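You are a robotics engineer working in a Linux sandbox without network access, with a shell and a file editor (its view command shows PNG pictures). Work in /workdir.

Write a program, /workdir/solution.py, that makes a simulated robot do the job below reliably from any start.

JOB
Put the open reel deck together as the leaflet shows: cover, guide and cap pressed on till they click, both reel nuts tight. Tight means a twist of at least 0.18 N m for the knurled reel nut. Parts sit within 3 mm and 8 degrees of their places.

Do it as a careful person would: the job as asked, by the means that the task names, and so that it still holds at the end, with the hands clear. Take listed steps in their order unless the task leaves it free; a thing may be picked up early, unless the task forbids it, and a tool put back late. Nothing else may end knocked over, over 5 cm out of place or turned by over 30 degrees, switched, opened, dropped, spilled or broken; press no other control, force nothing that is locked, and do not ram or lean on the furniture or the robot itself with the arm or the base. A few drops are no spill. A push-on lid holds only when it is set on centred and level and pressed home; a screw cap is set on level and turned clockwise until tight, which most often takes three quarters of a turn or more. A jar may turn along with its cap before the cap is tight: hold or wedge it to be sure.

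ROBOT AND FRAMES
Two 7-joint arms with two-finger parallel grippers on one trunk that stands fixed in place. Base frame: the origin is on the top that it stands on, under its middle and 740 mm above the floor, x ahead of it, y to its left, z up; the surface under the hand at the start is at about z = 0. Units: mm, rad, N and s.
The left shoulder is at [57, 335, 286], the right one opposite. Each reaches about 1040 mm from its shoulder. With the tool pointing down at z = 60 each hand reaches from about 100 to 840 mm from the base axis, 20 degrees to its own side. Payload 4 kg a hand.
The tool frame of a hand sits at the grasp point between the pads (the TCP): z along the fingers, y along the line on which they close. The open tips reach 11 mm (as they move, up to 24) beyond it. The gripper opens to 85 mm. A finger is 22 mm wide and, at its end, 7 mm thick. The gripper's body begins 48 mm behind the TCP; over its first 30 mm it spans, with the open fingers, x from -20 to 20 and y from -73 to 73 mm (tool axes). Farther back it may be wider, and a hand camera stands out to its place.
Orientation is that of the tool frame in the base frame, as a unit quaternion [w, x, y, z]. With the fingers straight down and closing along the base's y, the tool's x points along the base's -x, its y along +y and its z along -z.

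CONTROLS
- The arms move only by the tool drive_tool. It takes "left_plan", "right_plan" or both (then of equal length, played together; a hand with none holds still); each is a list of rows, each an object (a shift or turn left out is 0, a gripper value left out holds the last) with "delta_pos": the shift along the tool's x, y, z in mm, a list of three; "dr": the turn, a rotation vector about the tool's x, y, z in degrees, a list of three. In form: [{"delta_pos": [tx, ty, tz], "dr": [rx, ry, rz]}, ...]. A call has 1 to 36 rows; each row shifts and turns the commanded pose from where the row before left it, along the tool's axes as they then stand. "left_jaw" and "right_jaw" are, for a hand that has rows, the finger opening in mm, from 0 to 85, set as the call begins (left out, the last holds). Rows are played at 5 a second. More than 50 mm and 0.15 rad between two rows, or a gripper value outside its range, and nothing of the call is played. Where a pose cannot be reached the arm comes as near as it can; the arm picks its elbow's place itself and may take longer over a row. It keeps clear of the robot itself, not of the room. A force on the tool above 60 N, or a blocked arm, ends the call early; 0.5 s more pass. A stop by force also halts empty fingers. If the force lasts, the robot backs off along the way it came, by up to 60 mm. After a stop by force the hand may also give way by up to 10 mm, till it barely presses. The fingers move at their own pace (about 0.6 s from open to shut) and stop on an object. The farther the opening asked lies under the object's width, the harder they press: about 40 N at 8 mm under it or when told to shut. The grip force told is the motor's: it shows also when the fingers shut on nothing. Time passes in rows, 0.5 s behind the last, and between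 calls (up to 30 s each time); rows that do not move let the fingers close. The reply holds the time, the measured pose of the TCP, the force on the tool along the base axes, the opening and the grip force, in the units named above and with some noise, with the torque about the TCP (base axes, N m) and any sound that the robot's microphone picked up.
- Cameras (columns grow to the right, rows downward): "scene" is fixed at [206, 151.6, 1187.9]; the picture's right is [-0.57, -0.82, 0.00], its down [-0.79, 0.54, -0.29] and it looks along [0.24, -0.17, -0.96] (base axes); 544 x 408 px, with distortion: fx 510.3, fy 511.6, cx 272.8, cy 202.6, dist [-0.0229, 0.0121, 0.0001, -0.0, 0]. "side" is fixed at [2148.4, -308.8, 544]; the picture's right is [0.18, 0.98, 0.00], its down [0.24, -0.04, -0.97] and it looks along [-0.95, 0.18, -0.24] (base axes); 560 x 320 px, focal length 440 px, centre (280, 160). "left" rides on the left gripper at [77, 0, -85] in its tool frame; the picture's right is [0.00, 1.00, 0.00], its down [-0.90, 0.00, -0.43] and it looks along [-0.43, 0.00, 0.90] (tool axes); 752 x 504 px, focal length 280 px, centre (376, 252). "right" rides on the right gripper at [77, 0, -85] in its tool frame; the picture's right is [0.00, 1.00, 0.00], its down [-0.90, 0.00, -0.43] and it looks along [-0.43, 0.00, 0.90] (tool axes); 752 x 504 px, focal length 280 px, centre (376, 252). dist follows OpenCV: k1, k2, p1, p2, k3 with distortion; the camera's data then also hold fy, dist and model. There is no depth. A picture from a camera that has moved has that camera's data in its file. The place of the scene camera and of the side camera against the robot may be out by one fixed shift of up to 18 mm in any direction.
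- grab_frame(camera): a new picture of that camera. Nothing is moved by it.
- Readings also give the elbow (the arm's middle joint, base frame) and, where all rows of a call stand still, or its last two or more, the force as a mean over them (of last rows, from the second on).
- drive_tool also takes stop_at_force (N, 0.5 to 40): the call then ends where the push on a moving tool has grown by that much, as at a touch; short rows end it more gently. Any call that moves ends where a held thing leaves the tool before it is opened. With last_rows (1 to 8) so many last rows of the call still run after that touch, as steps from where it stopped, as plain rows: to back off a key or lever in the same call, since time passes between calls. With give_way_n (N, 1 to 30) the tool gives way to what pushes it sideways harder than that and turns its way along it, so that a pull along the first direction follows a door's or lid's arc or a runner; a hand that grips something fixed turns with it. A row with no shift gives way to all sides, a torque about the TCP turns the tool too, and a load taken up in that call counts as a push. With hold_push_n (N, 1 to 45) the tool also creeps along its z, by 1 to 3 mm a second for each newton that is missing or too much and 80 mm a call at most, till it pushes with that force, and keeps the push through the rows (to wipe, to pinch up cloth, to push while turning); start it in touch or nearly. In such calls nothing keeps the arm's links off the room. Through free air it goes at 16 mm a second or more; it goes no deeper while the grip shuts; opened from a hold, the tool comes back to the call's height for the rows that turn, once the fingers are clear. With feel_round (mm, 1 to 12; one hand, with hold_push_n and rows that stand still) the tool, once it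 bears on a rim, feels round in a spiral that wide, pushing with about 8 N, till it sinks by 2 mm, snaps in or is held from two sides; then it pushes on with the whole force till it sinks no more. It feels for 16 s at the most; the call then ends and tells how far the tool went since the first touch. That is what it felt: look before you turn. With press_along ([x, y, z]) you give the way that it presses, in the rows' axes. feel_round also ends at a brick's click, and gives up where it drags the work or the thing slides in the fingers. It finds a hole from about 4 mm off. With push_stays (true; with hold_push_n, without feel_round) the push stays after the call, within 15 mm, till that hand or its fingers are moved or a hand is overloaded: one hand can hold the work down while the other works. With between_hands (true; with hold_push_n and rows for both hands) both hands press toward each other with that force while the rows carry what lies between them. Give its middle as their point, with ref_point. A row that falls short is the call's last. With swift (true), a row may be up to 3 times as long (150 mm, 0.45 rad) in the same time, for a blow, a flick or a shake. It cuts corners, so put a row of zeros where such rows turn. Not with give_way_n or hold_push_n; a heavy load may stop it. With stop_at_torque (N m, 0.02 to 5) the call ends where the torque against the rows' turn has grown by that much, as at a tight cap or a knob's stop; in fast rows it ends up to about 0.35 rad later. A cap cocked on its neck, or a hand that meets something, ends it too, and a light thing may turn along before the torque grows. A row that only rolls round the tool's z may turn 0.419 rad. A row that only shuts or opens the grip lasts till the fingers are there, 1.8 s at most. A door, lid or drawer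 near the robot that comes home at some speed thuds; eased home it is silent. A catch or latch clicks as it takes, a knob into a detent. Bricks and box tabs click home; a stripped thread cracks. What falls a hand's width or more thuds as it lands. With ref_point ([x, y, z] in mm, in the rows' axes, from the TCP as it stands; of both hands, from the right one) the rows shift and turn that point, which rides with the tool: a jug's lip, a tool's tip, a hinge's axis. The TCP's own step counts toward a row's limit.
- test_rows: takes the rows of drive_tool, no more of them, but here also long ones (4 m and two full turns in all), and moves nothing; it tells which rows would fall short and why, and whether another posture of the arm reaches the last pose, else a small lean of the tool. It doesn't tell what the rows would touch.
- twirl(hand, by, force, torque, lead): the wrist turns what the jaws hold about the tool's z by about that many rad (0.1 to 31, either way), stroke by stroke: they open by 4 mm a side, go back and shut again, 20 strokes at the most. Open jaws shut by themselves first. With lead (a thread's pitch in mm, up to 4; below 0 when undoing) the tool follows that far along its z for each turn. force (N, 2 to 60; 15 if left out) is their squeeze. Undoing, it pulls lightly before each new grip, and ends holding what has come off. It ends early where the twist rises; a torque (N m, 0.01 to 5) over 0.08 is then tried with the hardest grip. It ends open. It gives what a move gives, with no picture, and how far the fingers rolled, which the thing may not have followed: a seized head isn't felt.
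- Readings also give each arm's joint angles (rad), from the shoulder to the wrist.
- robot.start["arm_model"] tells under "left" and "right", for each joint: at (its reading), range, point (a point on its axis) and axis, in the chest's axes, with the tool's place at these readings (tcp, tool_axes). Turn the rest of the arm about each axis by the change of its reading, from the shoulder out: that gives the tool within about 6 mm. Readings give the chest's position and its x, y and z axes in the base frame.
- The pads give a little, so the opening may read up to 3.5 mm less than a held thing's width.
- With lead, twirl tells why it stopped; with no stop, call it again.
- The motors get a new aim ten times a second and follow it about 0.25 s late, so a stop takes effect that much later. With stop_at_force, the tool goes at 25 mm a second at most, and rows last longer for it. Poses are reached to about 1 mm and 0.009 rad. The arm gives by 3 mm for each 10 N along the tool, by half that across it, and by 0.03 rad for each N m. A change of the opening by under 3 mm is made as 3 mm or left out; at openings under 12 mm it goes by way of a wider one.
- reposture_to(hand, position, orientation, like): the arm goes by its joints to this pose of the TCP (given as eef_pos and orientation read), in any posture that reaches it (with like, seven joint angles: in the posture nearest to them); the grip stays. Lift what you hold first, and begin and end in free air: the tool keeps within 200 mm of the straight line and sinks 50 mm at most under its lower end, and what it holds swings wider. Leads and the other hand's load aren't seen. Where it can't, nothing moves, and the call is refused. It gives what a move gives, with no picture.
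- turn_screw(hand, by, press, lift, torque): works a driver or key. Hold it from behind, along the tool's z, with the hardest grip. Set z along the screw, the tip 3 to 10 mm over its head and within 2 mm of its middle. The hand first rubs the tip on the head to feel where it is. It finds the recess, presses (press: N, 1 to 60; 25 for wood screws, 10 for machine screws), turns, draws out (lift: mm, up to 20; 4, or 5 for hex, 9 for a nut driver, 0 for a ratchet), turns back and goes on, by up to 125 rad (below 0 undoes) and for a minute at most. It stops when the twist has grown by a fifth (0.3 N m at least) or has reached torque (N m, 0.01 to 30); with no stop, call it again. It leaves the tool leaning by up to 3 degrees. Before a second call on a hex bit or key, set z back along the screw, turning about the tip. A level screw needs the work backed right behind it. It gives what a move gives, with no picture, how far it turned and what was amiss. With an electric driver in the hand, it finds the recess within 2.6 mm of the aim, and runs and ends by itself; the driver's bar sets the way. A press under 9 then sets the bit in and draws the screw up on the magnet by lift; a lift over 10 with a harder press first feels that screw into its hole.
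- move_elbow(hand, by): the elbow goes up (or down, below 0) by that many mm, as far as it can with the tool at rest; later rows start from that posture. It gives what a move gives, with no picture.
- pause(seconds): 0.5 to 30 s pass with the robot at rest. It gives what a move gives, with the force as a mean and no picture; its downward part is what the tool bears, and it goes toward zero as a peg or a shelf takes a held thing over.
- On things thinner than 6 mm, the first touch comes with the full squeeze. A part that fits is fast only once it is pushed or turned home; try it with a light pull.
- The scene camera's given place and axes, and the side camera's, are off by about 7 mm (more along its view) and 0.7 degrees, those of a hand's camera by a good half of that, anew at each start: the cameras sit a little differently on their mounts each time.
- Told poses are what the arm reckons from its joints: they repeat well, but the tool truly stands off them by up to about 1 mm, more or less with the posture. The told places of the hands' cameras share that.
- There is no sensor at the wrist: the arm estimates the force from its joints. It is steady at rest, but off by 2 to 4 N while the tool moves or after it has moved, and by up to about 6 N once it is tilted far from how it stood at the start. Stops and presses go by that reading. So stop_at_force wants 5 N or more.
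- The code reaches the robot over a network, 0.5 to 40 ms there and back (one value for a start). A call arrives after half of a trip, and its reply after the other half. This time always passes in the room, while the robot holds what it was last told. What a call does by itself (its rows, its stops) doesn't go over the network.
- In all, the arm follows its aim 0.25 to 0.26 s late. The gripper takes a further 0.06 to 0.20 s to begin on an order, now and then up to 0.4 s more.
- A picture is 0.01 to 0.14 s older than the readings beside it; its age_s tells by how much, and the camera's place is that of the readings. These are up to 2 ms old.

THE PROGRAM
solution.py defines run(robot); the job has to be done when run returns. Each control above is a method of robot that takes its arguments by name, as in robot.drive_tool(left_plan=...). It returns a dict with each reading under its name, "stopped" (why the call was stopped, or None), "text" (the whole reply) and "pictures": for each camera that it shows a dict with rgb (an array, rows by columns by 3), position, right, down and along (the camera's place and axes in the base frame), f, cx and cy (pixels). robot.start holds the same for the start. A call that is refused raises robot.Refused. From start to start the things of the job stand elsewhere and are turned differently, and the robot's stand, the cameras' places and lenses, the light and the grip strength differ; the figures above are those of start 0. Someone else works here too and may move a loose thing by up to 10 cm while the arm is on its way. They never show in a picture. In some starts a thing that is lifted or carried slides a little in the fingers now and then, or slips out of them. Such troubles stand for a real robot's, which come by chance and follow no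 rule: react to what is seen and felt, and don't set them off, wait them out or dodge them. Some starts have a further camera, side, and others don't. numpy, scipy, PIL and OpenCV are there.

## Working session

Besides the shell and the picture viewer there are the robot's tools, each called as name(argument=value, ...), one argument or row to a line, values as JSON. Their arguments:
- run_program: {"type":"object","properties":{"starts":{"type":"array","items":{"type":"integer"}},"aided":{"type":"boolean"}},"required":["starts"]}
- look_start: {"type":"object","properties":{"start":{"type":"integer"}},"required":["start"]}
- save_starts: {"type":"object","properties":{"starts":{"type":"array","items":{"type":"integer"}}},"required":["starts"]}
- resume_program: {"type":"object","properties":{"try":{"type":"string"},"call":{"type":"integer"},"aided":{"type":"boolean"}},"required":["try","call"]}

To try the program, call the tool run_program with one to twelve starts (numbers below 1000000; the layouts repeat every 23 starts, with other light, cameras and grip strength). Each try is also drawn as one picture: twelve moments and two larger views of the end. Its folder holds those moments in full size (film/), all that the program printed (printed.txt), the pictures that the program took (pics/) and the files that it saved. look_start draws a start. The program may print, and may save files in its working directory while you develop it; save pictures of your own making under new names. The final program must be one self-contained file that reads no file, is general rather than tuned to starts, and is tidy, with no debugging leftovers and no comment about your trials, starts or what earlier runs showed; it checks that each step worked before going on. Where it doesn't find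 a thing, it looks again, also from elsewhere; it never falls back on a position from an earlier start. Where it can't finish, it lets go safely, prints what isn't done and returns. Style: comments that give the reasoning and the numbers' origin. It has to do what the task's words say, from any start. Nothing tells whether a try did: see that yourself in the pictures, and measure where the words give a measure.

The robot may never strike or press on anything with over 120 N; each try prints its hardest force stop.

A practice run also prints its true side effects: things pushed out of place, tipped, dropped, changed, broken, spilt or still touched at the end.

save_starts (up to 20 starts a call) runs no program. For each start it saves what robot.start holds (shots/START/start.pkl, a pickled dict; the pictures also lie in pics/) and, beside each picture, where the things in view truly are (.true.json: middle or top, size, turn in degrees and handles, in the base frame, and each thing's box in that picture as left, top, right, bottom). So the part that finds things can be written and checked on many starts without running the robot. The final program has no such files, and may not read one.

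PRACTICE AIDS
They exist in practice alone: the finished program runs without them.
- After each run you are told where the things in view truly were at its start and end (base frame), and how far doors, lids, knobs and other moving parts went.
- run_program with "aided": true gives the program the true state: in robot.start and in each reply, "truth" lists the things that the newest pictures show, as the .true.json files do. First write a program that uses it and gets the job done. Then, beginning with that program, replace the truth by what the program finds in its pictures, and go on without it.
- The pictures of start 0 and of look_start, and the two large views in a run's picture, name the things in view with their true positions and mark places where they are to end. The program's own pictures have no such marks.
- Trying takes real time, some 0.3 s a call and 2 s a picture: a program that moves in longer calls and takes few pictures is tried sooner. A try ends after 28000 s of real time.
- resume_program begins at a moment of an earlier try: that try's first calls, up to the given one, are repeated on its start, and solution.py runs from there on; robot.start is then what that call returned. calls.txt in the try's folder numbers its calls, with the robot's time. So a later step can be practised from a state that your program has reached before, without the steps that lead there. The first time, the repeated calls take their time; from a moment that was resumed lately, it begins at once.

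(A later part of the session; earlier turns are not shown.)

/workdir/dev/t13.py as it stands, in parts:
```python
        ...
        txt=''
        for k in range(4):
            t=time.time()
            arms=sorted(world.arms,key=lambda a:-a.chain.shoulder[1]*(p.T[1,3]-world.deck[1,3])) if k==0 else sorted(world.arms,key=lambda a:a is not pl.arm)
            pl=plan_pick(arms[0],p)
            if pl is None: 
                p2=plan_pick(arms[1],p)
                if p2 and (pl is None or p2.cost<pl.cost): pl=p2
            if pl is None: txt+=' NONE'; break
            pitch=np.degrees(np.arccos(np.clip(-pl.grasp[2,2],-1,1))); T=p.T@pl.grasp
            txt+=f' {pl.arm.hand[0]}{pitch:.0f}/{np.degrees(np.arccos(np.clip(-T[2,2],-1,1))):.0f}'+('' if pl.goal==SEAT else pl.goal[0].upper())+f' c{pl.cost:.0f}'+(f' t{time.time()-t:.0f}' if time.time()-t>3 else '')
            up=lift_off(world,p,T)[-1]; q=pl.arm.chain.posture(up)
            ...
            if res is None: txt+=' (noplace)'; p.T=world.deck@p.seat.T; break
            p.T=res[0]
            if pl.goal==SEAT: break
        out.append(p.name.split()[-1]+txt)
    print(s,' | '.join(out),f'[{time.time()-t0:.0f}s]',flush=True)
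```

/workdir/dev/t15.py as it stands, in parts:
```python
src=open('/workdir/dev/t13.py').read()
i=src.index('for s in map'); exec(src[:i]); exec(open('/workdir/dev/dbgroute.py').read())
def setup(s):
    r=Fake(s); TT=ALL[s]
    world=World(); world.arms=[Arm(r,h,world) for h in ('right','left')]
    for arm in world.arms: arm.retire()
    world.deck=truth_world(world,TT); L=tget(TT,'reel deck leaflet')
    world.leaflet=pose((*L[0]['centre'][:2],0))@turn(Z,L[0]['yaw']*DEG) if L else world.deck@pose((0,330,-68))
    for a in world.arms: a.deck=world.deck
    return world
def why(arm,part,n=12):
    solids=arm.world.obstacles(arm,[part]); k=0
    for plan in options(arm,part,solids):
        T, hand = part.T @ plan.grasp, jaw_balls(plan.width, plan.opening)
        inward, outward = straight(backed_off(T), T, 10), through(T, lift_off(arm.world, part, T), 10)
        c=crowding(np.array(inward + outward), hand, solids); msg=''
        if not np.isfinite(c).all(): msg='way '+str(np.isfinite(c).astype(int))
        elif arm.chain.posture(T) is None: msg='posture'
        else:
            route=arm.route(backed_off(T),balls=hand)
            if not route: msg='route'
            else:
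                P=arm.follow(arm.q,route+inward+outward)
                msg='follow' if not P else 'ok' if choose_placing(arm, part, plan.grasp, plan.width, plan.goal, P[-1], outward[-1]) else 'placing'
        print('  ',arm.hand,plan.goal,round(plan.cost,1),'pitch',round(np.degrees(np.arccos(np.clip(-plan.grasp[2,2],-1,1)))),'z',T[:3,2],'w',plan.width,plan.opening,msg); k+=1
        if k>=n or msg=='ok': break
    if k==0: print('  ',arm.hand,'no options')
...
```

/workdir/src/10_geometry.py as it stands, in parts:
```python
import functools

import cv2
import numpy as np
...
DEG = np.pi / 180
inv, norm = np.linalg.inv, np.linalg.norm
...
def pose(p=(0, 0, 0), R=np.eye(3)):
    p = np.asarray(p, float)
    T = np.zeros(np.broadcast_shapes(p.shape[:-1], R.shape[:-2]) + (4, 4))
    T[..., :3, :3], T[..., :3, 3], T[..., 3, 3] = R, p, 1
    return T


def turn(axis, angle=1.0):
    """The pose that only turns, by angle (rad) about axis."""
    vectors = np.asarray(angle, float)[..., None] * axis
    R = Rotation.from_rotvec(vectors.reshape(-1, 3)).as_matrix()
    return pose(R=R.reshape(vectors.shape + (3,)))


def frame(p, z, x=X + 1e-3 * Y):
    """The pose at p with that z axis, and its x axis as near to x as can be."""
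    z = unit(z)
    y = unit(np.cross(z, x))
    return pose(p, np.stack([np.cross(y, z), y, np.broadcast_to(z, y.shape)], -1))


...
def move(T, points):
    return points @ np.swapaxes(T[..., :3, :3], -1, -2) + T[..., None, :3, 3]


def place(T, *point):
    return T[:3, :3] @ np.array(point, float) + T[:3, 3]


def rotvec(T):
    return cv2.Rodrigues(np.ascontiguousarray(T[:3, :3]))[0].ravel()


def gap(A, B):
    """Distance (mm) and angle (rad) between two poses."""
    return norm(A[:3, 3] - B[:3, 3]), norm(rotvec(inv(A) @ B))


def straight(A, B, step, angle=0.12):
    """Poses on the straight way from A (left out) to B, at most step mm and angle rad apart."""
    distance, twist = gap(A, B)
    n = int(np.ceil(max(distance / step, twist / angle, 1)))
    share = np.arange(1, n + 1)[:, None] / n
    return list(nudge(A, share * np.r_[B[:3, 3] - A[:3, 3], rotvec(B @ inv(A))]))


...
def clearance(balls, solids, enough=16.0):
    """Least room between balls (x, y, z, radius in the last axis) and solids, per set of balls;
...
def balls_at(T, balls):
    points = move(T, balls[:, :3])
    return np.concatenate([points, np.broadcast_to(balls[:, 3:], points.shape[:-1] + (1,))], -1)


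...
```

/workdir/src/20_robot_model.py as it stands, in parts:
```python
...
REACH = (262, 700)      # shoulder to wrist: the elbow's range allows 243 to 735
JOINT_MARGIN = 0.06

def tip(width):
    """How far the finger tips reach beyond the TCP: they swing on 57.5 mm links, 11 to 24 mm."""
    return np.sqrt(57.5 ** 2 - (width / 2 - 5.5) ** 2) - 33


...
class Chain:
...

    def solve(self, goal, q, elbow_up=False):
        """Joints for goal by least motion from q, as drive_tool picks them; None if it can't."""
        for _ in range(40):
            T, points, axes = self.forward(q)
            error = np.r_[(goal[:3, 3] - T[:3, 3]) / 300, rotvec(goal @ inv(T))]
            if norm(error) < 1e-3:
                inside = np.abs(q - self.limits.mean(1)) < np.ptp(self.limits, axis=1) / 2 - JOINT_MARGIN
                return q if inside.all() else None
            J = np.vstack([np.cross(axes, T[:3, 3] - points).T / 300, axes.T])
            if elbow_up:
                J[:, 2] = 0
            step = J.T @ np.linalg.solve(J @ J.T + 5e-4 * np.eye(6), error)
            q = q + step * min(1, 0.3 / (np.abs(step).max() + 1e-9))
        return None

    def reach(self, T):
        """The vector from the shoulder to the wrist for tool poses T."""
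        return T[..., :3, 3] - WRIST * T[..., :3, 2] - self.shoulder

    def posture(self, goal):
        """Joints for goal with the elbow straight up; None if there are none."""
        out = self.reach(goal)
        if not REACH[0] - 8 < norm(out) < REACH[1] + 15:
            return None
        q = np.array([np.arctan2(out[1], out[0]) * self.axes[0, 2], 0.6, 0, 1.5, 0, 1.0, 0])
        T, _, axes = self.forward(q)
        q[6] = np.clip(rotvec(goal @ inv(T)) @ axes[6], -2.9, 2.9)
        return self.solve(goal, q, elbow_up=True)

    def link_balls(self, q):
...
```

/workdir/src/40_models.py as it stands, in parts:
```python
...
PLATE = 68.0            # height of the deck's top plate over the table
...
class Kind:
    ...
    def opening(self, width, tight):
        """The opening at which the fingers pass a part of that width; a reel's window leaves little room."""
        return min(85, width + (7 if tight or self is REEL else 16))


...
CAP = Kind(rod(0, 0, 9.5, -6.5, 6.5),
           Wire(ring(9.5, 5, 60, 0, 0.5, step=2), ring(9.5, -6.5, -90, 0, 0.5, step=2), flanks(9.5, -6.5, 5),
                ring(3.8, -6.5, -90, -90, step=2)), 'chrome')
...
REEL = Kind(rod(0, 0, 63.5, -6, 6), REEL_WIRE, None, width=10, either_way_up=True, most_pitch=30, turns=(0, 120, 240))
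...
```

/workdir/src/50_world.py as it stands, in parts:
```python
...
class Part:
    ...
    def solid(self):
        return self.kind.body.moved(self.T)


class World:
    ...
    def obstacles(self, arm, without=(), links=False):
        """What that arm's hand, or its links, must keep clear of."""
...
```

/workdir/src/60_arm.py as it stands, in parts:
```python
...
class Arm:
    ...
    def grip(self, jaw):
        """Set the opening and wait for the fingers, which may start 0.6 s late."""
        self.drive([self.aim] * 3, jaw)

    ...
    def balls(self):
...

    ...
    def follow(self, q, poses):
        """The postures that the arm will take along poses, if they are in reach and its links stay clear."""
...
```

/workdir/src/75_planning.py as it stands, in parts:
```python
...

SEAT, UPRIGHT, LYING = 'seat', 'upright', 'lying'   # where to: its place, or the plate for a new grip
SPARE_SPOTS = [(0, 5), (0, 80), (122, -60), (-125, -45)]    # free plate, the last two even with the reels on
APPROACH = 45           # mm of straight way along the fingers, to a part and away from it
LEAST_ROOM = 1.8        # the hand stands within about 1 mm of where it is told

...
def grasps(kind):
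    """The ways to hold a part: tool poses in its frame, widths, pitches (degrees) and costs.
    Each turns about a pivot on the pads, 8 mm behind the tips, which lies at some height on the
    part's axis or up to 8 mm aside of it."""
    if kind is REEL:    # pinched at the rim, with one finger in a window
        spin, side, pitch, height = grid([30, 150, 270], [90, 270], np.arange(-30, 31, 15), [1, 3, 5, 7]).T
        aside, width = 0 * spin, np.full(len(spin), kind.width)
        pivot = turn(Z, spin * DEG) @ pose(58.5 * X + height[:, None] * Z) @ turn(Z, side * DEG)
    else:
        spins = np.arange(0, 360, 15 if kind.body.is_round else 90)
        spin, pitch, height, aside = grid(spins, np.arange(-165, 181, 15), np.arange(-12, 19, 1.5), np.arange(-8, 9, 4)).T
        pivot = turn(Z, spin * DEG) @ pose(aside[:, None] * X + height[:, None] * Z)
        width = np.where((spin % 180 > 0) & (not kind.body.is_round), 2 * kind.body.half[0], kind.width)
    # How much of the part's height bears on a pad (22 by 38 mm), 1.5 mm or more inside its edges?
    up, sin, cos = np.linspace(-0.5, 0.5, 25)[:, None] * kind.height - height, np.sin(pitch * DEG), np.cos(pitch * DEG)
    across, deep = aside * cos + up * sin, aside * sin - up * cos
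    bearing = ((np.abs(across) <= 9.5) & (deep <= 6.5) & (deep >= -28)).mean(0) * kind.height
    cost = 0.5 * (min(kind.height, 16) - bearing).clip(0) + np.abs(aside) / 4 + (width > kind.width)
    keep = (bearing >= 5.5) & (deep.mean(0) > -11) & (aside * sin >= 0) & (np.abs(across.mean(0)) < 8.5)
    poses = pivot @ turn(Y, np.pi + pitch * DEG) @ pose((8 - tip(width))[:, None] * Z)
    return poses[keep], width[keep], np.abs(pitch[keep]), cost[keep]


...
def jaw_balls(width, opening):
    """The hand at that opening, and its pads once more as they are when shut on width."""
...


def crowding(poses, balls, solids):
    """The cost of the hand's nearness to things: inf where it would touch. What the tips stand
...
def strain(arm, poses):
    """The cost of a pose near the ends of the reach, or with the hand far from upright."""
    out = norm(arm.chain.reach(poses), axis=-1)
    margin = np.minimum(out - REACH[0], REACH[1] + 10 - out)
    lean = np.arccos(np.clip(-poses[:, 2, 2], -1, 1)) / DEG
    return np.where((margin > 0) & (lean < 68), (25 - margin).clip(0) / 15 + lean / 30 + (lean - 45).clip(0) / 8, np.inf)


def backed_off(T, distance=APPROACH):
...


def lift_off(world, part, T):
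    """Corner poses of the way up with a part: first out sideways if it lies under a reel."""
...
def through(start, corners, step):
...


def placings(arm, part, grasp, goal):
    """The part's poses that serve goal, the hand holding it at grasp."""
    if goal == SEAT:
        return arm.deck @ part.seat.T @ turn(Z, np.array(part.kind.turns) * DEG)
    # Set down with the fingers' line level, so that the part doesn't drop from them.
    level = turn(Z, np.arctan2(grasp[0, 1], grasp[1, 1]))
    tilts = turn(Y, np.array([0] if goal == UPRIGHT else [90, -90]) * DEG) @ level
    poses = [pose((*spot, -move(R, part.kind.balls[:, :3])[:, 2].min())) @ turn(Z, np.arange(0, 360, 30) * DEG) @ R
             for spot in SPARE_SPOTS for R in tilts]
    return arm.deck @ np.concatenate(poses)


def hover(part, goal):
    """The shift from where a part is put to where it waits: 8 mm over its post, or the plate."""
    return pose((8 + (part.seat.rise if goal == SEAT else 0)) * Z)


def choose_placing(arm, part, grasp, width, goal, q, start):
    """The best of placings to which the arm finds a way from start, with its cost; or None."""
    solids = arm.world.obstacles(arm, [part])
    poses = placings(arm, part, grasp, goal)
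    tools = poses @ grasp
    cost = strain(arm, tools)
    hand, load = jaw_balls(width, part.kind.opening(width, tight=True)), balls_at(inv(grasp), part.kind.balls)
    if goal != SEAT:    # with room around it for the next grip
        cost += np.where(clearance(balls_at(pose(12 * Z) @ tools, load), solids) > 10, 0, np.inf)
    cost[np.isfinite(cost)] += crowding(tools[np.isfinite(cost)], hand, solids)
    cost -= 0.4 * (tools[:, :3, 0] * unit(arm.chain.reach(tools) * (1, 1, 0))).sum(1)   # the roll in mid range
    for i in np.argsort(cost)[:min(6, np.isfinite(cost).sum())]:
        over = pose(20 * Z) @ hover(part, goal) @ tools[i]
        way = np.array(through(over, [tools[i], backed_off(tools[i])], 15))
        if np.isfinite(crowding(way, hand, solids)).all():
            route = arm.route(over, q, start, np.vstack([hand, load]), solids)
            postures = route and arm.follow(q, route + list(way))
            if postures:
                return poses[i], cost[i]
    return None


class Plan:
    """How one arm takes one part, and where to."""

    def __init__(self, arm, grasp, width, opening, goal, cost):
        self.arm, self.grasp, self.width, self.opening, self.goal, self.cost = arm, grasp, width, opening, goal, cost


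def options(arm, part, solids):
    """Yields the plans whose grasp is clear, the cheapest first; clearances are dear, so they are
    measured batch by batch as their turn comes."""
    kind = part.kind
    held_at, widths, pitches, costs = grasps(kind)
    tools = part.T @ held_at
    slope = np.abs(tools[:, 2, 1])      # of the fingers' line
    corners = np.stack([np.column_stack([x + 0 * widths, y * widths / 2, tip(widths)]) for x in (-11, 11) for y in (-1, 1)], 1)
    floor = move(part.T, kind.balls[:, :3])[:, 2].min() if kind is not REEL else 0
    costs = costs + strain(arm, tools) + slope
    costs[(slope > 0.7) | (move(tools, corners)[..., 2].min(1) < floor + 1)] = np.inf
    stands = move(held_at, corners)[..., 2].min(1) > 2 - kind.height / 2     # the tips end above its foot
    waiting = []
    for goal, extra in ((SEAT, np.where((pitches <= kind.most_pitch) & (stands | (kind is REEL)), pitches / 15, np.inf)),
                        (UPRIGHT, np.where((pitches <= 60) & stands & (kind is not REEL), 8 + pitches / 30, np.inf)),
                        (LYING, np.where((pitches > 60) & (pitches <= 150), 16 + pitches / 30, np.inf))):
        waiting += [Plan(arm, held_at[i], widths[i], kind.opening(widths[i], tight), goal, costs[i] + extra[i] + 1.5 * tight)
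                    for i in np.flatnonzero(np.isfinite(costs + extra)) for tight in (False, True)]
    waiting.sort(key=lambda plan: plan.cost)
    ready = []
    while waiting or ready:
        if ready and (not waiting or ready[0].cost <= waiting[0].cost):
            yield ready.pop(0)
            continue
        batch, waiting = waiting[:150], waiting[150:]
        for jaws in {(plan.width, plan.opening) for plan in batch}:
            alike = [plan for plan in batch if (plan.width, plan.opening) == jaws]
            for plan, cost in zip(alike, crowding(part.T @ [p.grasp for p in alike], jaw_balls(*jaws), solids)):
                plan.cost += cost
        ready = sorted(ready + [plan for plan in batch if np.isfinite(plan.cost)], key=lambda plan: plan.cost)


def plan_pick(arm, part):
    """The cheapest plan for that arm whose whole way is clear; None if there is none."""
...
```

```bash
cd /workdir && python3 - <<'EOF'
p='/workdir/src/75_planning.py'; s=open(p).read()
a=s.index('def placings('); b=s.index('def hover(')
s=s[:a]+'''def placings(arm, part, grasp, goal):
    """The part's poses that serve goal, the hand holding it at grasp; and for each the hand's pose
    for the grip after that."""
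    if goal == SEAT:
        poses = arm.deck @ part.seat.T @ turn(Z, np.array(part.kind.turns) * DEG)
        return poses, poses @ grasp
    level = turn(Z, np.arctan2(grasp[0, 1], grasp[1, 1]))       # makes the fingers' line level
    poses, regrips = [], []
    for u, v in [REEL_SPOT] if part.kind is REEL else SPARE_SPOTS:
        for tilt in [0] if goal == UPRIGHT else [90, -90]:
            R = turn(Y, tilt * DEG) @ level
            height = -move(R, part.kind.balls[:, :3])[:, 2].min()
            spot = arm.deck @ pose((u, v, height)) @ turn(Z, np.arange(0, 360, 30) * DEG)
            poses.append(spot @ R)
            regrips.append(spot @ turn(Y, (180 + tilt / 2) * DEG) @ pose(-25 * Z))
    return np.concatenate(poses), np.concatenate(regrips)


'''+s[b:]
s=s.replace('''    poses = placings(arm, part, grasp, goal)
    tools = poses @ grasp
    cost = strain(arm, tools)
''','''    poses, regrips = placings(arm, part, grasp, goal)
    tools = poses @ grasp
    cost = strain(arm, tools) + strain(arm, regrips)
''')
s=s.replace('''    if goal != SEAT:    # with room around it for the next grip
        cost += np.where(clearance(balls_at(pose(12 * Z) @ tools, load), solids) > 10, 0, np.inf)
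    cost[np.isfinite(cost)] += crowding(tools[np.isfinite(cost)], hand, solids)
''','''    if goal != SEAT:    # with room around it for the next grip
        beside = [solid for solid in solids if solid.high[2] > PLATE + 6]
        room = clearance(balls_at(tools, load), beside, 30)
        cost += np.where(room > 3, (30 - room) / 10, np.inf)
    for hands in [tools, regrips] if goal == LYING else [tools]:
        cost[np.isfinite(cost)] += crowding(hands[np.isfinite(cost)], hand, solids)
''')
s=s.replace('''APPROACH = 45 ''','''REEL_SPOT = (0, 98)     # a reel that is in the way lies here clear of the platters, 32 mm over the edge
APPROACH = 45 ''')
a=s.index('class Plan:')
s=s[:a]+'''class Plan:
    """How one arm takes a part (at the pose T, to hold it at grasp), and where to."""

    def __init__(self, arm, T, grasp, width, opening, goal, cost):
        self.arm, self.T, self.grasp, self.width, self.opening = arm, T, grasp, width, opening
        self.goal, self.cost = goal, cost


def options(arm, part, goals, solids):
    """Yields the plans whose grasp is clear, the cheapest first; clearances are dear, so they are
    measured batch by batch as their turn comes."""
    kind = part.kind
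    held_at, widths, pitches, costs = grasps(kind)
    corners = np.stack([np.column_stack([x + 0 * widths, y * widths / 2, tip(widths)]) for x in (-11, 11) for y in (-1, 1)], 1)
    stands = move(held_at, corners)[..., 2].min(1) > 2 - kind.height / 2     # the tips end above its foot
    extras = {SEAT: np.where((pitches <= kind.most_pitch) & (stands | (kind is REEL)), pitches / 15, np.inf),
              UPRIGHT: np.where((pitches <= 60) & stands, 8 + pitches / 30, np.inf),
              LYING: np.where((pitches > 60) & (pitches <= 150), 16 + pitches / 30, np.inf)}
    floor = move(part.T, kind.balls[:, :3])[:, 2].min() if kind is not REEL else 0
    waiting = []
    # In a corner the hand may come 10 degrees askew, for a light part rights itself between the pads.
    for skew, tight, surcharge in [(0, False, 0), (0, True, 1.5)] + [(10, False, 6), (-10, False, 6)] * (kind is not REEL):
        tools = part.T @ held_at @ pose(15 * Z) @ turn(X, skew * DEG) @ pose(-15 * Z)
        slope = np.abs(tools[:, 2, 1])      # of the fingers' line
        total = costs + surcharge + strain(arm, tools) + slope
        total[(slope > 0.7) | (move(tools, corners)[..., 2].min(1) < floor + 1)] = np.inf
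        waiting += [Plan(arm, tools[i], held_at[i], widths[i], kind.opening(widths[i], tight), goal, total[i] + extras[goal][i])
                    for goal in goals for i in np.flatnonzero(np.isfinite(total + extras[goal]))]
    waiting.sort(key=lambda plan: plan.cost)
    ready = []
    while waiting or ready:
        if ready and (not waiting or ready[0].cost <= waiting[0].cost):
            yield ready.pop(0)
            continue
        batch, waiting = waiting[:150], waiting[150:]
        for jaws in {(plan.width, plan.opening) for plan in batch}:
            alike = [plan for plan in batch if (plan.width, plan.opening) == jaws]
            for plan, cost in zip(alike, crowding(np.array([p.T for p in alike]), jaw_balls(*jaws), solids)):
                plan.cost += cost
        ready = sorted(ready + [plan for plan in batch if np.isfinite(plan.cost)], key=lambda plan: plan.cost)


def plan_pick(arm, part, goals=(SEAT, UPRIGHT, LYING)):
    """The cheapest plan for that arm whose whole way is clear; None if there is none."""
    solids, failed = arm.world.obstacles(arm, [part]), []
    for plan in options(arm, part, goals, solids):
        T, hand = plan.T, jaw_balls(plan.width, plan.opening)
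        if any(other.goal == plan.goal and np.less(gap(T, other.T), (3.5, 0.01)).all() for other in failed):
            continue
        inward, outward = straight(backed_off(T), T, 10), through(T, lift_off(arm.world, part, T), 10)
        if not np.isfinite(crowding(np.array(inward + outward), hand, solids)).all():
            continue
        route = arm.route(backed_off(T), balls=hand) if arm.chain.posture(T) is not None else None
        postures = route and arm.follow(arm.q, route + inward + outward)
        if postures and choose_placing(arm, part, plan.grasp, plan.width, plan.goal, postures[-1], outward[-1]):
            return plan
        failed.append(plan)
    return None
'''
s=s.replace("    margin = np.minimum(out - REACH[0], REACH[1] + 10 - out)","    margin = np.minimum(out - REACH[0], FULL_REACH - out)")
open(p,'w').write(s)
p='/workdir/src/20_robot_model.py'; s=open(p).read()
s=s.replace("JOINT_MARGIN = 0.06","FULL_REACH = 724        # where it has to be: the elbow is then still bent by 20 degrees\nJOINT_MARGIN = 0.04")
s=s.replace("if not REACH[0] - 8 < norm(out) < REACH[1] + 15:","if not REACH[0] - 8 < norm(out) < FULL_REACH + 4:")
open(p,'w').write(s)
p='/workdir/dev/t15.py'; s=open(p).read()
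s=s.replace("options(arm,part,solids)","options(arm,part,(SEAT,UPRIGHT,LYING),solids)").replace("part.T @ plan.grasp, jaw","plan.T, jaw")
open(p,'w').write(s)
p='/workdir/dev/t13.py'; s=open(p).read()
s=s.replace("T=p.T@pl.grasp","T=pl.T").replace("+f' c{pl.cost:.0f}'","+('s' if gap(T,p.T@pl.grasp)[1]>0.1 else '')+f' c{pl.cost:.0f}'")
s=s.replace("            if pl is None: txt+=' NONE'; break","""            if pl is None:
                reel=min(world.parts[6:8],key=lambda r:norm(r.T[:3,3]-p.T[:3,3])); rp=plan_pick(arms[0],reel,[UPRIGHT]) if norm(reel.T[:3,3]-p.T[:3,3])<140 else None
                if rp is None: txt+=' NONE'; break
                up=lift_off(world,reel,rp.T)[-1]; reel.T=choose_placing(rp.arm,reel,rp.grasp,rp.width,UPRIGHT,rp.arm.chain.posture(up),up)[0]; txt+=' PARK'; pl=rp; continue""")
open(p,'w').write(s)
EOF
cat > dev/all13.sh <<'EOF'
cd /workdir; python3 dev/t13.py 0 1 2 3 4 5 6 7 8 9 10 11 > /tmp/a.txt 2>&1 & python3 dev/t13.py 12 13 14 15 16 17 18 19 20 21 22 > /tmp/b.txt 2>&1; wait; cat /tmp/a.txt /tmp/b.txt | sed -E 's/[a-z]+ [lr]0\/[0-9]+ c[0-5] \| //g; s/[a-z]+ [lr](15|30)\/[0-9]+ c[0-7] \| //g'
EOF
bash dev/all13.sh
```

```text
0 platter l0/0 c6 (noplace) | nut l0/0 c2 [3s]
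1 platter r45/38 c8 | nut r45/45U c14 r0/0 c3 | nut l15/15U c12 l0/0 c2 [2s]
2 cap r45/45 c8 | nut l0/0 c4 [2s]
3 cover l45/45U c11 l0/0 c0 | nut l0/0 c4 [3s]
4 platter r45/33 c7 | nut l45/45U c14 l0/0 c2 [2s]
5 cap r45/45 c8 | nut l0/0 c3 [2s]
6 guide r105/15L c21 r45/45 c10 | nut l15/15U c12 l0/0 c2 [4s]
7 guide PARK r0/0 c1 | nut l15/15U c12 l0/0 c2 [3s]
8 nut l0/0 c2 [2s]
9 cover l30/16U c10 l0/0 c0 | platter r30/30 c8 | nut r30/15U c13 r0/0 c3 | nut l0/0 c2 [2s]
10 cover l45/34U c11 l0/0 c0 | guide r90/4L c19 r60/30U c16 r0/0 c1 | nut l0/10s c9 [3s]
11 nut r30/30U c13 r0/0 c3 | nut l0/0 c2 [2s]
12 cover PARK l0/0 c2 | cap l0/0 c2 (noplace) | platter r45/40 c10 | nut l0/10s c9 [3s]
13 platter NONE | nut r0/10s c10 | nut l15/15U c13 l0/0 c2 [2s]
14 cap PARK NONE | nut l0/10s c11 [3s]
15 cover r0/0 c3 (noplace) | cap r45/45 c8 | nut l45/45U c14 l0/0 c2 [2s]
16 cover l15/18s c9 | platter l0/0 c3 (noplace) | nut r15/15U c12 r0/0 c3 | nut l0/0 c2 [2s]
17 cover l45/38Us c17 l0/0 c0 | roller cap ? | nut l0/0 c2 [2s]
18 cover l0/10s c9 | guide r90/6L c19 r60/30U c16 r0/0 c1 | platter l0/0 c3 (noplace) | nut r30/30U c13 r0/0 c3 | nut l0/0 c2 [3s]
19 cover l45/45U c12 l0/0 c0 | platter l0/0 c4 (noplace) | nut r0/10s c10 | nut l0/0 c2 [2s]
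20 guide r90/6L c19 r45/45 c10 | nut l30/30U c13 l0/0 c2 [3s]
21 platter r45/27 c7 | nut l30/30U c15 l0/0 c2 [2s]
22 cover l30/23U c11 l0/0 c0 | guide r90/1L c19 r45/45 c10 | nut l0/0 c2 [4s]
```

```bash
cd /workdir && cat > dev/t16.py <<'EOF'
import sys; sys.argv=sys.argv[:1]
exec(open('/workdir/dev/t15.py').read())
w=setup(13); reel=w.parts[6]; print(reel.T[:3,3])
for arm in w.arms:
    for pl in list(options(arm,reel,[UPRIGHT],w.obstacles(arm,[reel])))[:3]: print(arm.hand,pl.cost,pl.T[:3,3],pl.T[:3,2])
    pl=plan_pick(arm,reel,[UPRIGHT]); print(pl and pl.cost)
reel.T=w.deck@pose((0,98,6)); p=w.parts[4]
for arm in w.arms: why(arm,p)
w=setup(14); p=w.parts[3]; print([ (q.name,q.T[:3,3]) for q in w.parts],w.boards[0][:3,3],yaw(w.boards[0]))
for arm in w.arms: why(arm,p,30)
EOF
python3 dev/t16.py
```

```text
[ 156. -196.   50.]
None
left 10.16 [ 190.39 -148.67   71.5 ] [-0.  0. -1.]
left 10.16 [ 190.39 -148.67   71.5 ] [ 0. -0. -1.]
left 10.16 [  97.82 -189.89   71.5 ] [-0. -0. -1.]
10.16
   right seat 7.9 pitch 45 z [-0.42 -0.57 -0.71] w 52.0 68.0 posture
   right seat 8.0 pitch 30 z [-0.29 -0.4  -0.87] w 52.0 68.0 ok
   left seat 4.6 pitch 15 z [-0.26 -0.04 -0.97] w 52.0 68.0 placing
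   left seat 4.6 pitch 15 z [-0.24 -0.11 -0.97] w 52.0 68.0 ok
[('head cover', array([704., 154.,  21.])), ('pinch roller', array([607., 215.,  16.])), ('tape guide', array([ 240., -254.,   18.])), ('roller cap', array([ 154., -296.,    7.])), ('supply platter', array([ 270., -397.,   12.])), ('take-up platter', array([728.,  20.,   7.])), ('silver reel', array([ 204., -174.,   50.])), ('red reel', array([654., 279.,  50.])), ('supply nut', array([ 281., -104.,   14.])), ('take-up nut', array([832., 295.,   9.]))] [ 257.03 -227.03    0.  ] 45.00000000000001
   right lying 29.8 pitch 120 z [-0.35  0.79 -0.5 ] w 19.0 26.0 posture
   left lying 25.7 pitch 150 z [-0.29 -0.4  -0.87] w 19.0 35.0 placing
   left lying 26.7 pitch 150 z [-0.18 -0.47 -0.87] w 19.0 35.0 placing
   left lying 26.8 pitch 150 z [-0.18 -0.47 -0.87] w 19.0 26.0 placing
   left lying 27.2 pitch 150 z [-0.29 -0.4  -0.87] w 19.0 26.0 placing
   left lying 27.3 pitch 150 z [-0.39 -0.31 -0.87] w 19.0 35.0 placing
   left lying 28.8 pitch 150 z [-0.39 -0.31 -0.87] w 19.0 26.0 placing
```

```bash
cd /workdir && cat > dev/t16.py <<'EOF'
import sys; sys.argv=sys.argv[:1]
exec(open('/workdir/dev/t15.py').read())
w=setup(14); p=w.parts[3]; w.parts[2].T=w.deck@w.parts[2].seat.T; arm=w.arms[0]
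G,W,P,C=grasps(CAP); print(np.unique(P,return_counts=True)); T=p.T@G; st=strain(arm,T); S=w.obstacles(arm,[p])
for pitch in (120,135,150):
    ok=(P==pitch)&np.isfinite(st); print(pitch,ok.sum())
    b=balls_at(T[ok],jaw_balls(19,35)); c=np.array([clearance(b,[s]) for s in S]); best=np.argsort(-c.min(0))[:5]
    for i in best: j=c[:,i].argmin(); print('   ',T[ok][i][:3,2],T[ok][i][:3,0],c[j,i].round(1),S[j].T[:3,3],S[j].half,arm.chain.posture(T[ok][i]))
EOF
python3 dev/t16.py
```

```text
(array([  0.,  15.,  30.,  45.,  60.,  75.,  90., 105., 120., 135., 150., 165., 180.]), array([1560, 1488, 1440, 1392, 1104, 1104, 1056, 1104, 1104, 1392, 1440, 1488,  936]))
120 790
    [-0.35  0.79 -0.5 ] [-0.2   0.46  0.87] -0.5 [   0.    0. -250.] [3000. 3000.  250.] None
    [-0.35  0.79 -0.5 ] [-0.2   0.46  0.87] -0.8 [ 257.03 -227.03    4.5 ] [ 95.  155.    4.5] None
    [-0.35  0.79 -0.5 ] [-0.2   0.46  0.87] -1.5 [ 257.03 -227.03    4.5 ] [ 95.  155.    4.5] None
    [-0.35  0.79 -0.5 ] [-0.2   0.46  0.87] -1.5 [ 257.03 -227.03    4.5 ] [ 95.  155.    4.5] None
    [-0.35  0.79 -0.5 ] [-0.2   0.46  0.87] -2.0 [   0.    0. -250.] [3000. 3000.  250.] None
135 684
    [-0.25 -0.66 -0.71] [-0.25 -0.66  0.71] 0.3 [ 204. -174.   50.] [63.5 63.5  6. ] None
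    [-0.25 -0.66 -0.71] [-0.25 -0.66  0.71] 0.3 [ 204. -174.   50.] [63.5 63.5  6. ] None
    [-0.29  0.65 -0.71] [-0.29  0.65  0.71] -0.4 [   0.    0. -250.] [3000. 3000.  250.] None
    [-0.29  0.65 -0.71] [ 0.29 -0.65 -0.71] -0.4 [   0.    0. -250.] [3000. 3000.  250.] [-0.77  0.89  0.    2.46 -0.5   0.59  0.14]
    [-0.25 -0.66 -0.71] [-0.25 -0.66  0.71] -0.4 [   0.    0. -250.] [3000. 3000.  250.] None
150 134
    [-0.39 -0.31 -0.87] [-0.67 -0.55  0.5 ] 0.6 [   0.    0. -250.] [3000. 3000.  250.] None
    [-0.39 -0.31 -0.87] [-0.67 -0.55  0.5 ] -0.9 [   0.    0. -250.] [3000. 3000.  250.] None
    [-0.46 -0.2  -0.87] [ 0.79  0.35 -0.5 ] -1.9 [ 204. -174.   50.] [63.5 63.5  6. ] [ 0.39  0.69  0.    2.47  0.03  0.51 -0.  ]
    [-0.46 -0.2  -0.87] [-0.79 -0.35  0.5 ] -1.9 [ 204. -174.   50.] [63.5 63.5  6. ] None
    [-0.39 -0.31 -0.87] [-0.67 -0.55  0.5 ] -2.4 [   0.    0. -250.] [3000. 3000.  250.] None
```

```bash
cd /workdir && cat > dev/t16.py <<'EOF'
import sys; sys.argv=sys.argv[:1]
exec(open('/workdir/dev/t15.py').read())
w=setup(14); p=w.parts[3]; w.parts[2].T=w.deck@w.parts[2].seat.T; arm=w.arms[0]
G,W,P,C=grasps(CAP); T=p.T@G; st=strain(arm,T); S=w.obstacles(arm,[p])
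ok=(P==135)&(np.abs(T[:,0,2]+0.29)<0.02)&(T[:,1,2]>0)&(T[:,2,0]>0)
for t,c,s in zip(T[ok],C[ok],st[ok]):
    b=balls_at(t,jaw_balls(19,35)); i=(b[:,2]-b[:,3]).argmin(); print(place(t,0,0,tip(19)-8),c,s,(b[i,2]-b[i,3]).round(1),jaw_balls(19,35)[i])
EOF
python3 dev/t16.py
```

```text
[ 154. -296.   16.] 3.12 inf 2.6 [-11.   -17.    24.36   0.  ]
[ 154.  -296.    14.5] 2.34 inf 1.1 [-11.   -17.    24.36   0.  ]
[ 155.63 -299.65   13.  ] 4.640000000000001 2.975112190786769 -0.4 [-11.   -17.    24.36   0.  ]
[ 154. -296.   13.] 1.8200000000000003 inf -0.4 [-11.   -17.    24.36   0.  ]
[ 155.63 -299.65   11.5 ] 3.8599999999999994 2.9588357986932032 -1.9 [-11.   -17.    24.36   0.  ]
[ 154.  -296.    11.5] 1.04 inf -1.9 [-11.   -17.    24.36   0.  ]
[ 155.63 -299.65   10.  ] 3.08 2.942009123853664 -3.4 [-11.   -17.    24.36   0.  ]
[ 154. -296.   10.] 0.2599999999999998 inf -3.4 [-11.   -17.    24.36   0.  ]
[ 157.25 -303.31    8.5 ] 5.38 2.6816016617860807 -4.9 [-11.   -17.    24.36   0.  ]
[ 155.63 -299.65    8.5 ] 2.5599999999999996 2.924633734891808 -4.9 [-11.   -17.    24.36   0.  ]
[ 154.  -296.     8.5] 0.0 inf -4.9 [-11.   -17.    24.36   0.  ]
[ 157.25 -303.31    7.  ] 5.12 2.6639215680541444 -6.4 [-11.   -17.    24.36   0.  ]
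[ 155.63 -299.65    7.  ] 1.7800000000000002 2.9067112453334767 -6.4 [-11.   -17.    24.36   0.  ]
[ 154. -296.    7.] 0.0 3.148805191756369 -6.4 [-11.   -17.    24.36   0.  ]
[ 157.25 -303.31    5.5 ] 5.38 2.6457029064795607 -7.9 [-11.   -17.    24.36   0.  ]
[ 155.63 -299.65    5.5 ] 1.0 2.8882433128886364 -7.9 [-11.   -17.    24.36   0.  ]
[ 154.  -296.     5.5] 0.0 3.1300818206423724 -7.9 [-11.   -17.    24.36   0.  ]
[ 157.25 -303.31    4.  ] 5.38 2.6269473118131588 -9.4 [-11.   -17.    24.36   0.  ]
[ 155.63 -299.65    4.  ] 1.2599999999999998 2.8692316387187873 -9.4 [-11.   -17.    24.36   0.  ]
[ 154. -296.    4.] 0.0 3.1108077533993788 -9.4 [-11.   -17.    24.36   0.  ]
[ 155.63 -299.65    2.5 ] 1.7800000000000002 2.8496779666903747 -10.9 [-11.   -17.    24.36   0.  ]
[ 154.  -296.     2.5] 0.0 3.090984805204003 -10.9 [-11.   -17.    24.36   0.  ]
[ 155.63 -299.65    1.  ] 2.5599999999999996 2.8295840826150904 -12.4 [-11.   -17.    24.36   0.  ]
[ 154. -296.    1.] 0.0 3.0706148346133038 -12.4 [-11.   -17.    24.36   0.  ]
[ 155.63 -299.65   -0.5 ] 3.34 2.808951813477675 -13.9 [-11.   -17.    24.36   0.  ]
[ 154.  -296.    -0.5] 0.5199999999999996 3.049699742741077 -13.9 [-11.   -17.    24.36   0.  ]
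[ 154. -296.   -2.] 1.04 3.028241472422021 -15.4 [-11.   -17.    24.36   0.  ]
[ 154.  -296.    -3.5] 1.8200000000000003 3.006242007364455 -16.9 [-11.   -17.    24.36   0.  ]
[ 154. -296.   -5.] 2.6 2.9837033712925236 -18.4 [-11.   -17.    24.36   0.  ]
```

```bash
cd /workdir && python3 - <<'EOF'
p='/workdir/src/20_robot_model.py'; s=open(p).read()
s=s.replace('''        q[6] = np.clip(rotvec(goal @ inv(T)) @ axes[6], -2.9, 2.9)
        return self.solve(goal, q, elbow_up=True)
''','''        q[6] = rotvec(goal @ inv(T)) @ axes[6]
        return self.solve(goal, q, afresh=True)
''')
s=s.replace('''    def solve(self, goal, q, elbow_up=False):
        """Joints for goal by least motion from q, as drive_tool picks them; None if it can't."""''','''    def solve(self, goal, q, afresh=False):
        """Joints for goal by least motion from q, as drive_tool picks them; None if there are none.
        Afresh, the elbow stays straight up and the hand's roll may go either way round."""''')
s=s.replace('''            if norm(error) < 1e-3:
''','''            if norm(error) < 1e-3:
                if afresh:
                    q[6] = (q[6] + np.pi) % (2 * np.pi) - np.pi
''')
s=s.replace("            if elbow_up:","            if afresh:")
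open(p,'w').write(s)
EOF
cat > dev/t16.py <<'EOF'
import sys; sys.argv=sys.argv[:1]
exec(open('/workdir/dev/t15.py').read())
w=setup(14); p=w.parts[3]; w.parts[2].T=w.deck@w.parts[2].seat.T; arm=w.arms[0]
G,W,P,C=grasps(CAP); T=p.T@G; st=strain(arm,T); S=w.obstacles(arm,[p])
piv=(T@pose((0,0,tip(19)-8)))[:,:3,3]
for pitch in (150,135,120):
  ok=(P==pitch)&(np.abs(piv[:,2]-16)<0.1)&(norm(piv[:,:2]-p.T[:2,3],axis=1)<1)&(T[:,2,0]>0)&(T[:,0,2]<0.2)
  for t,c,s in zip(T[ok],C[ok],st[ok]):
    b=balls_at(t,jaw_balls(19,35)); c=np.array([clearance(b,[s]) for s in S[1:]]); j=c.argmin()
    if np.isfinite(s): print(pitch,t[:3,2],norm(arm.chain.reach(t)).round(),c[j].round(1),S[j+1].T[:3,3],arm.chain.posture(t))
why(arm,p,20)
EOF
python3 dev/t16.py
```

```text
135 [-0.66  0.25 -0.71] 315.0 -2.9 [ 257.03 -227.03    4.5 ] None
135 [-0.57  0.42 -0.71] 301.0 -2.9 [ 257.03 -227.03    4.5 ] None
135 [-0.44  0.55 -0.71] 282.0 -2.9 [ 257.03 -227.03    4.5 ] None
135 [ 0.11 -0.7  -0.71] 271.0 -5.8 [ 204. -174.   50.] None
135 [-0.07 -0.7  -0.71] 291.0 -1.5 [ 204. -174.   50.] None
135 [-0.25 -0.66 -0.71] 308.0 0.3 [ 204. -174.   50.] None
135 [-0.42 -0.57 -0.71] 320.0 -0.6 [ 204. -174.   50.] None
135 [-0.55 -0.44 -0.71] 329.0 -5.8 [ 204. -174.   50.] None
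135 [-0.65 -0.29 -0.71] 332.0 -5.8 [ 204. -174.   50.] None
135 [-0.7  -0.11 -0.71] 331.0 -5.8 [ 204. -174.   50.] None
135 [-0.7   0.07 -0.71] 326.0 -2.9 [ 257.03 -227.03    4.5 ] None
120 [-0.81  0.31 -0.5 ] 379.0 -4.1 [ 257.03 -227.03    4.5 ] None
120 [-0.7   0.51 -0.5 ] 364.0 -4.1 [ 257.03 -227.03    4.5 ] None
120 [-0.55  0.67 -0.5 ] 346.0 -4.1 [ 257.03 -227.03    4.5 ] None
120 [-0.35  0.79 -0.5 ] 324.0 -0.8 [ 257.03 -227.03    4.5 ] None
120 [-0.14  0.86 -0.5 ] 301.0 -5.2 [  60.03 -329.81  175.  ] [-1.06  1.09  0.    2.35 -0.44  0.77 -3.  ]
120 [ 0.09  0.86 -0.5 ] 277.0 -22.0 [  60.03 -329.81  175.  ] [-1.32  1.12  0.    2.42 -0.5   0.68 -2.92]
120 [ 0.14 -0.86 -0.5 ] 334.0 -25.0 [ 7.5  0.  72.5] None
120 [-0.09 -0.86 -0.5 ] 354.0 -17.8 [ 204. -174.   50.] None
120 [-0.31 -0.81 -0.5 ] 371.0 -17.8 [ 204. -174.   50.] None
120 [-0.51 -0.7  -0.5 ] 384.0 -17.8 [ 204. -174.   50.] None
120 [-0.67 -0.55 -0.5 ] 393.0 -17.8 [ 204. -174.   50.] None
120 [-0.79 -0.35 -0.5 ] 397.0 -9.8 [ 204. -174.   50.] None
120 [-0.86 -0.14 -0.5 ] 395.0 -5.7 [ 204. -174.   50.] None
120 [-0.86  0.09 -0.5 ] 390.0 -2.3 [ 257.03 -227.03    4.5 ] None
   right lying 29.8 pitch 120 z [-0.35  0.79 -0.5 ] w 19.0 26.0 posture
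```

```bash
cd /workdir && python3 - <<'EOF'
p='/workdir/src/75_planning.py'; s=open(p).read()
s=s.replace("""SEAT, UPRIGHT, LYING = 'seat', 'upright', 'lying'   # where to: its place, or the plate for a new grip
""","""# Where a part is brought: to its seat, or onto the deck's plate for a better grip. The hand can't
# lean by much more than 60 degrees, so a part that lies on its head is turned in two steps.
SEAT, UPRIGHT, LYING, INVERTED = GOALS = 'seat', 'upright', 'lying', 'inverted'
TILTS = {UPRIGHT: [0], LYING: [90, -90], INVERTED: [180]}
""")
a=s.index('def placings('); b=s.index('def hover(')
s=s[:a]+'''def pad_corners(width):
    """The corners of the pads' ends, in the tool frame."""
    return np.stack([np.stack([x + 0 * width, y * width / 2, tip(width)], -1) for x in (-11, 11) for y in (-1, 1)], -2)


def placings(arm, part, grasp, width, goal):
    """The poses at which the part may be let go for goal, the hand holding it at grasp; how far
    it then falls; and the hand's pose for the grip after that."""
    if goal == SEAT:
        poses = arm.deck @ part.seat.T @ turn(Z, np.array(part.kind.turns) * DEG)
        return poses, np.zeros(len(poses)), poses @ grasp
    level = turn(Z, np.arctan2(grasp[0, 1], grasp[1, 1]))       # makes the fingers' line level
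    poses, falls, regrips = [], [], []
    for u, v in [REEL_SPOT] if part.kind is REEL else SPARE_SPOTS:
        for tilt in TILTS[goal]:
            R = turn(Y, tilt * DEG) @ level
            height = -move(R, part.kind.balls[:, :3])[:, 2].min()
            fall = max(0, 2.3 - height - move(R @ grasp, pad_corners(width))[:, 2].min())   # keeps the pads off the plate
            spot = arm.deck @ pose((u, v, height + fall)) @ turn(Z, np.arange(0, 360, 30) * DEG)
            poses.append(spot @ R)
            falls += [fall] * len(spot)
            regrips.append(spot @ turn(Z, np.pi * (tilt < 0)) @ turn(Y, (225 if tilt else 180) * DEG) @ pose(-30 * Z))
    return np.concatenate(poses), np.array(falls), np.concatenate(regrips)


'''+s[b:]
s=s.replace('''    poses, regrips = placings(arm, part, grasp, goal)
    tools = poses @ grasp
    cost = strain(arm, tools) + strain(arm, regrips)
''','''    poses, falls, regrips = placings(arm, part, grasp, width, goal)
    tools = poses @ grasp
    cost = strain(arm, tools) + strain(arm, regrips) + np.where(falls < MOST_FALL, 0, np.inf)
''')
s=s.replace("for hands in [tools, regrips] if goal == LYING else [tools]:","for hands in [tools] if goal in (SEAT, UPRIGHT) else [tools, regrips]:")
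s=s.replace('''    for i in np.argsort(cost)[:min(6, np.isfinite(cost).sum())]:
        over =''','''    fit = (i for i in np.argsort(cost)[:np.isfinite(cost).sum()]
           if all(arm.chain.posture(T) is not None for T in (tools[i], regrips[i])))
    for i in itertools.islice(fit, 6):
        over =''')
s=s.replace('''    corners = np.stack([np.column_stack([x + 0 * widths, y * widths / 2, tip(widths)]) for x in (-11, 11) for y in (-1, 1)], 1)
    stands = move(held_at, corners)[..., 2].min(1) > 2 - kind.height / 2     # the tips end above its foot
    extras = {SEAT: np.where((pitches <= kind.most_pitch) & (stands | (kind is REEL)), pitches / 15, np.inf),
              UPRIGHT: np.where((pitches <= 60) & stands, 8 + pitches / 30, np.inf),
              LYING: np.where((pitches > 60) & (pitches <= 150), 16 + pitches / 30, np.inf)}
''','''    corners = pad_corners(widths)
    past_foot = (2 - kind.height / 2 - move(held_at, corners)[..., 2].min(1)).clip(0)   # 0: the pads end 2 mm short of it
    extras = {SEAT: np.where((pitches <= kind.most_pitch) & ((past_foot == 0) | (kind is REEL)), pitches / 15, np.inf),
              UPRIGHT: np.where((pitches <= 60) & (past_foot < MOST_FALL - 1), 8 + pitches / 30 + 0.7 * past_foot, np.inf),
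              LYING: np.where((pitches > 60) & (pitches <= 135), 16 + pitches / 30, np.inf),
              INVERTED: np.where(pitches >= 135, 28, np.inf)}
''')
s=s.replace("goals=(SEAT, UPRIGHT, LYING)","goals=GOALS")
s=s.replace("np.arange(-12, 19, 1.5), np.arange(-8, 9, 4)).T","np.arange(-12, 19, 1.5), [-7, -4, -2, 0, 2, 4, 7]).T")
s=s.replace("up to 8 mm aside","up to 7 mm aside")
s=s.replace("LEAST_ROOM = 1.8","MOST_FALL = 6           # mm that a part may sink between the pads when it is let go\nLEAST_ROOM = 1.8")
open(p,'w').write(s)
p='/workdir/src/10_geometry.py'; s=open(p).read(); s=s.replace('import functools\n','import functools\nimport itertools\n'); open(p,'w').write(s)
p='/workdir/dev/t15.py'; s=open(p).read(); s=s.replace("(SEAT,UPRIGHT,LYING)","GOALS"); open(p,'w').write(s)
p='/workdir/dev/t13.py'; s=open(p).read()
s=s.replace("rp=plan_pick(arms[0],reel,[UPRIGHT]) if","rp=(plan_pick(arms[0],reel,[UPRIGHT]) or plan_pick(arms[1],reel,[UPRIGHT])) if").replace("range(4):\n            t=","range(5):\n            t=")
s=s.replace("            p.T=res[0]\n","            p.T=res[0]\n            if pl.goal!=SEAT: fall=move(p.T,p.kind.balls[:,:3])[:,2].min()-68; p.T[2,3]-=fall; txt+=f' f{fall:.0f}'\n")
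open(p,'w').write(s)
EOF
bash dev/all13.sh
```

```text
0 platter l0/0 c6 (noplace) | nut l0/0 c1 [3s]
1 platter r45/38 c8 | nut r45/45U c14 f0 r0/0 c2 | nut l15/15U c12 f0 l0/0 c1 [3s]
2 cap r45/45 c8 | nut l0/0 c3 [2s]
3 cover l45/45U c11 f0 l0/0 c0 | nut l0/0 c3 [3s]
4 platter r45/33 c7 | nut l45/45U c14 f0 l0/0 c1 [3s]
5 cap r45/45 c8 | nut l0/0 c2 [2s]
6 guide r90/13L c22 f0 r45/45 c10 | nut l15/15U c12 f0 l0/0 c1 [5s]
7 guide PARK r0/0 c1 | nut l15/15U c12 f0 l0/0 c1 [4s]
8 nut l0/0 c1 [2s]
9 cover l30/16U c10 f0 l0/0 c0 | platter r30/30 c8 | nut r30/15U c13 f0 r0/0 c2 | nut l0/0 c1 [3s]
10 cover l45/34U c11 f0 l0/0 c0 | guide r90/4L c19 f0 r45/45 c10 | platter r60/60U c16 (noplace) | nut l0/10s c9 [3s]
11 nut r30/30U c13 f0 r0/0 c2 | nut l0/0 c1 [2s]
12 cover PARK l0/0 c2 | cap l0/0 c2 (noplace) | platter r45/40 c10 | nut l0/10s c9 [4s]
13 platter PARK r30/30 c8 | nut r0/10s c10 | nut l15/15U c13 f0 l0/0 c1 [3s]
14 cap l165/15I c31 f0 l120/60L c26 f5 l90/0L c20 f0 l90/0L c20 f0 l90/0L c20 f0 | nut l0/10s c11 [4s]
15 cover r0/0 c4 (noplace) | cap r45/45 c8 | nut l45/45U c14 f0 l0/0 c1 [3s]
16 cover l15/18s c9 | platter l0/0 c2 (noplace) | nut r15/15U c12 f0 r0/0 c2 | nut l0/0 c1 [3s]
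17 cover l45/38Us c17 f0 l0/0 c0 | roller cap ? | nut l0/0 c1 [3s]
18 cover l0/10s c9 | guide r90/6L c19 f0 r60/30U c16 f1 r0/0 c1 | platter l0/0 c2 (noplace) | nut r30/30U c13 f0 r0/0 c2 | nut l0/0 c1 [3s]
19 cover l45/45U c12 f0 l0/0 c0 | platter l0/0 c3 (noplace) | nut r0/10s c10 | nut l0/0 c1 [4s]
20 guide r90/6L c19 f0 r45/45 c10 | nut l30/30U c13 f0 l0/0 c1 [3s]
21 platter r45/27 c7 | nut l30/30U c15 f0 l0/0 c1 [3s]
22 cover l30/23U c11 f0 l0/0 c0 | guide r90/1L c19 f0 r45/45 c10 | cap l15/15 c5 t4 | nut l0/0 c1 [6s]
```

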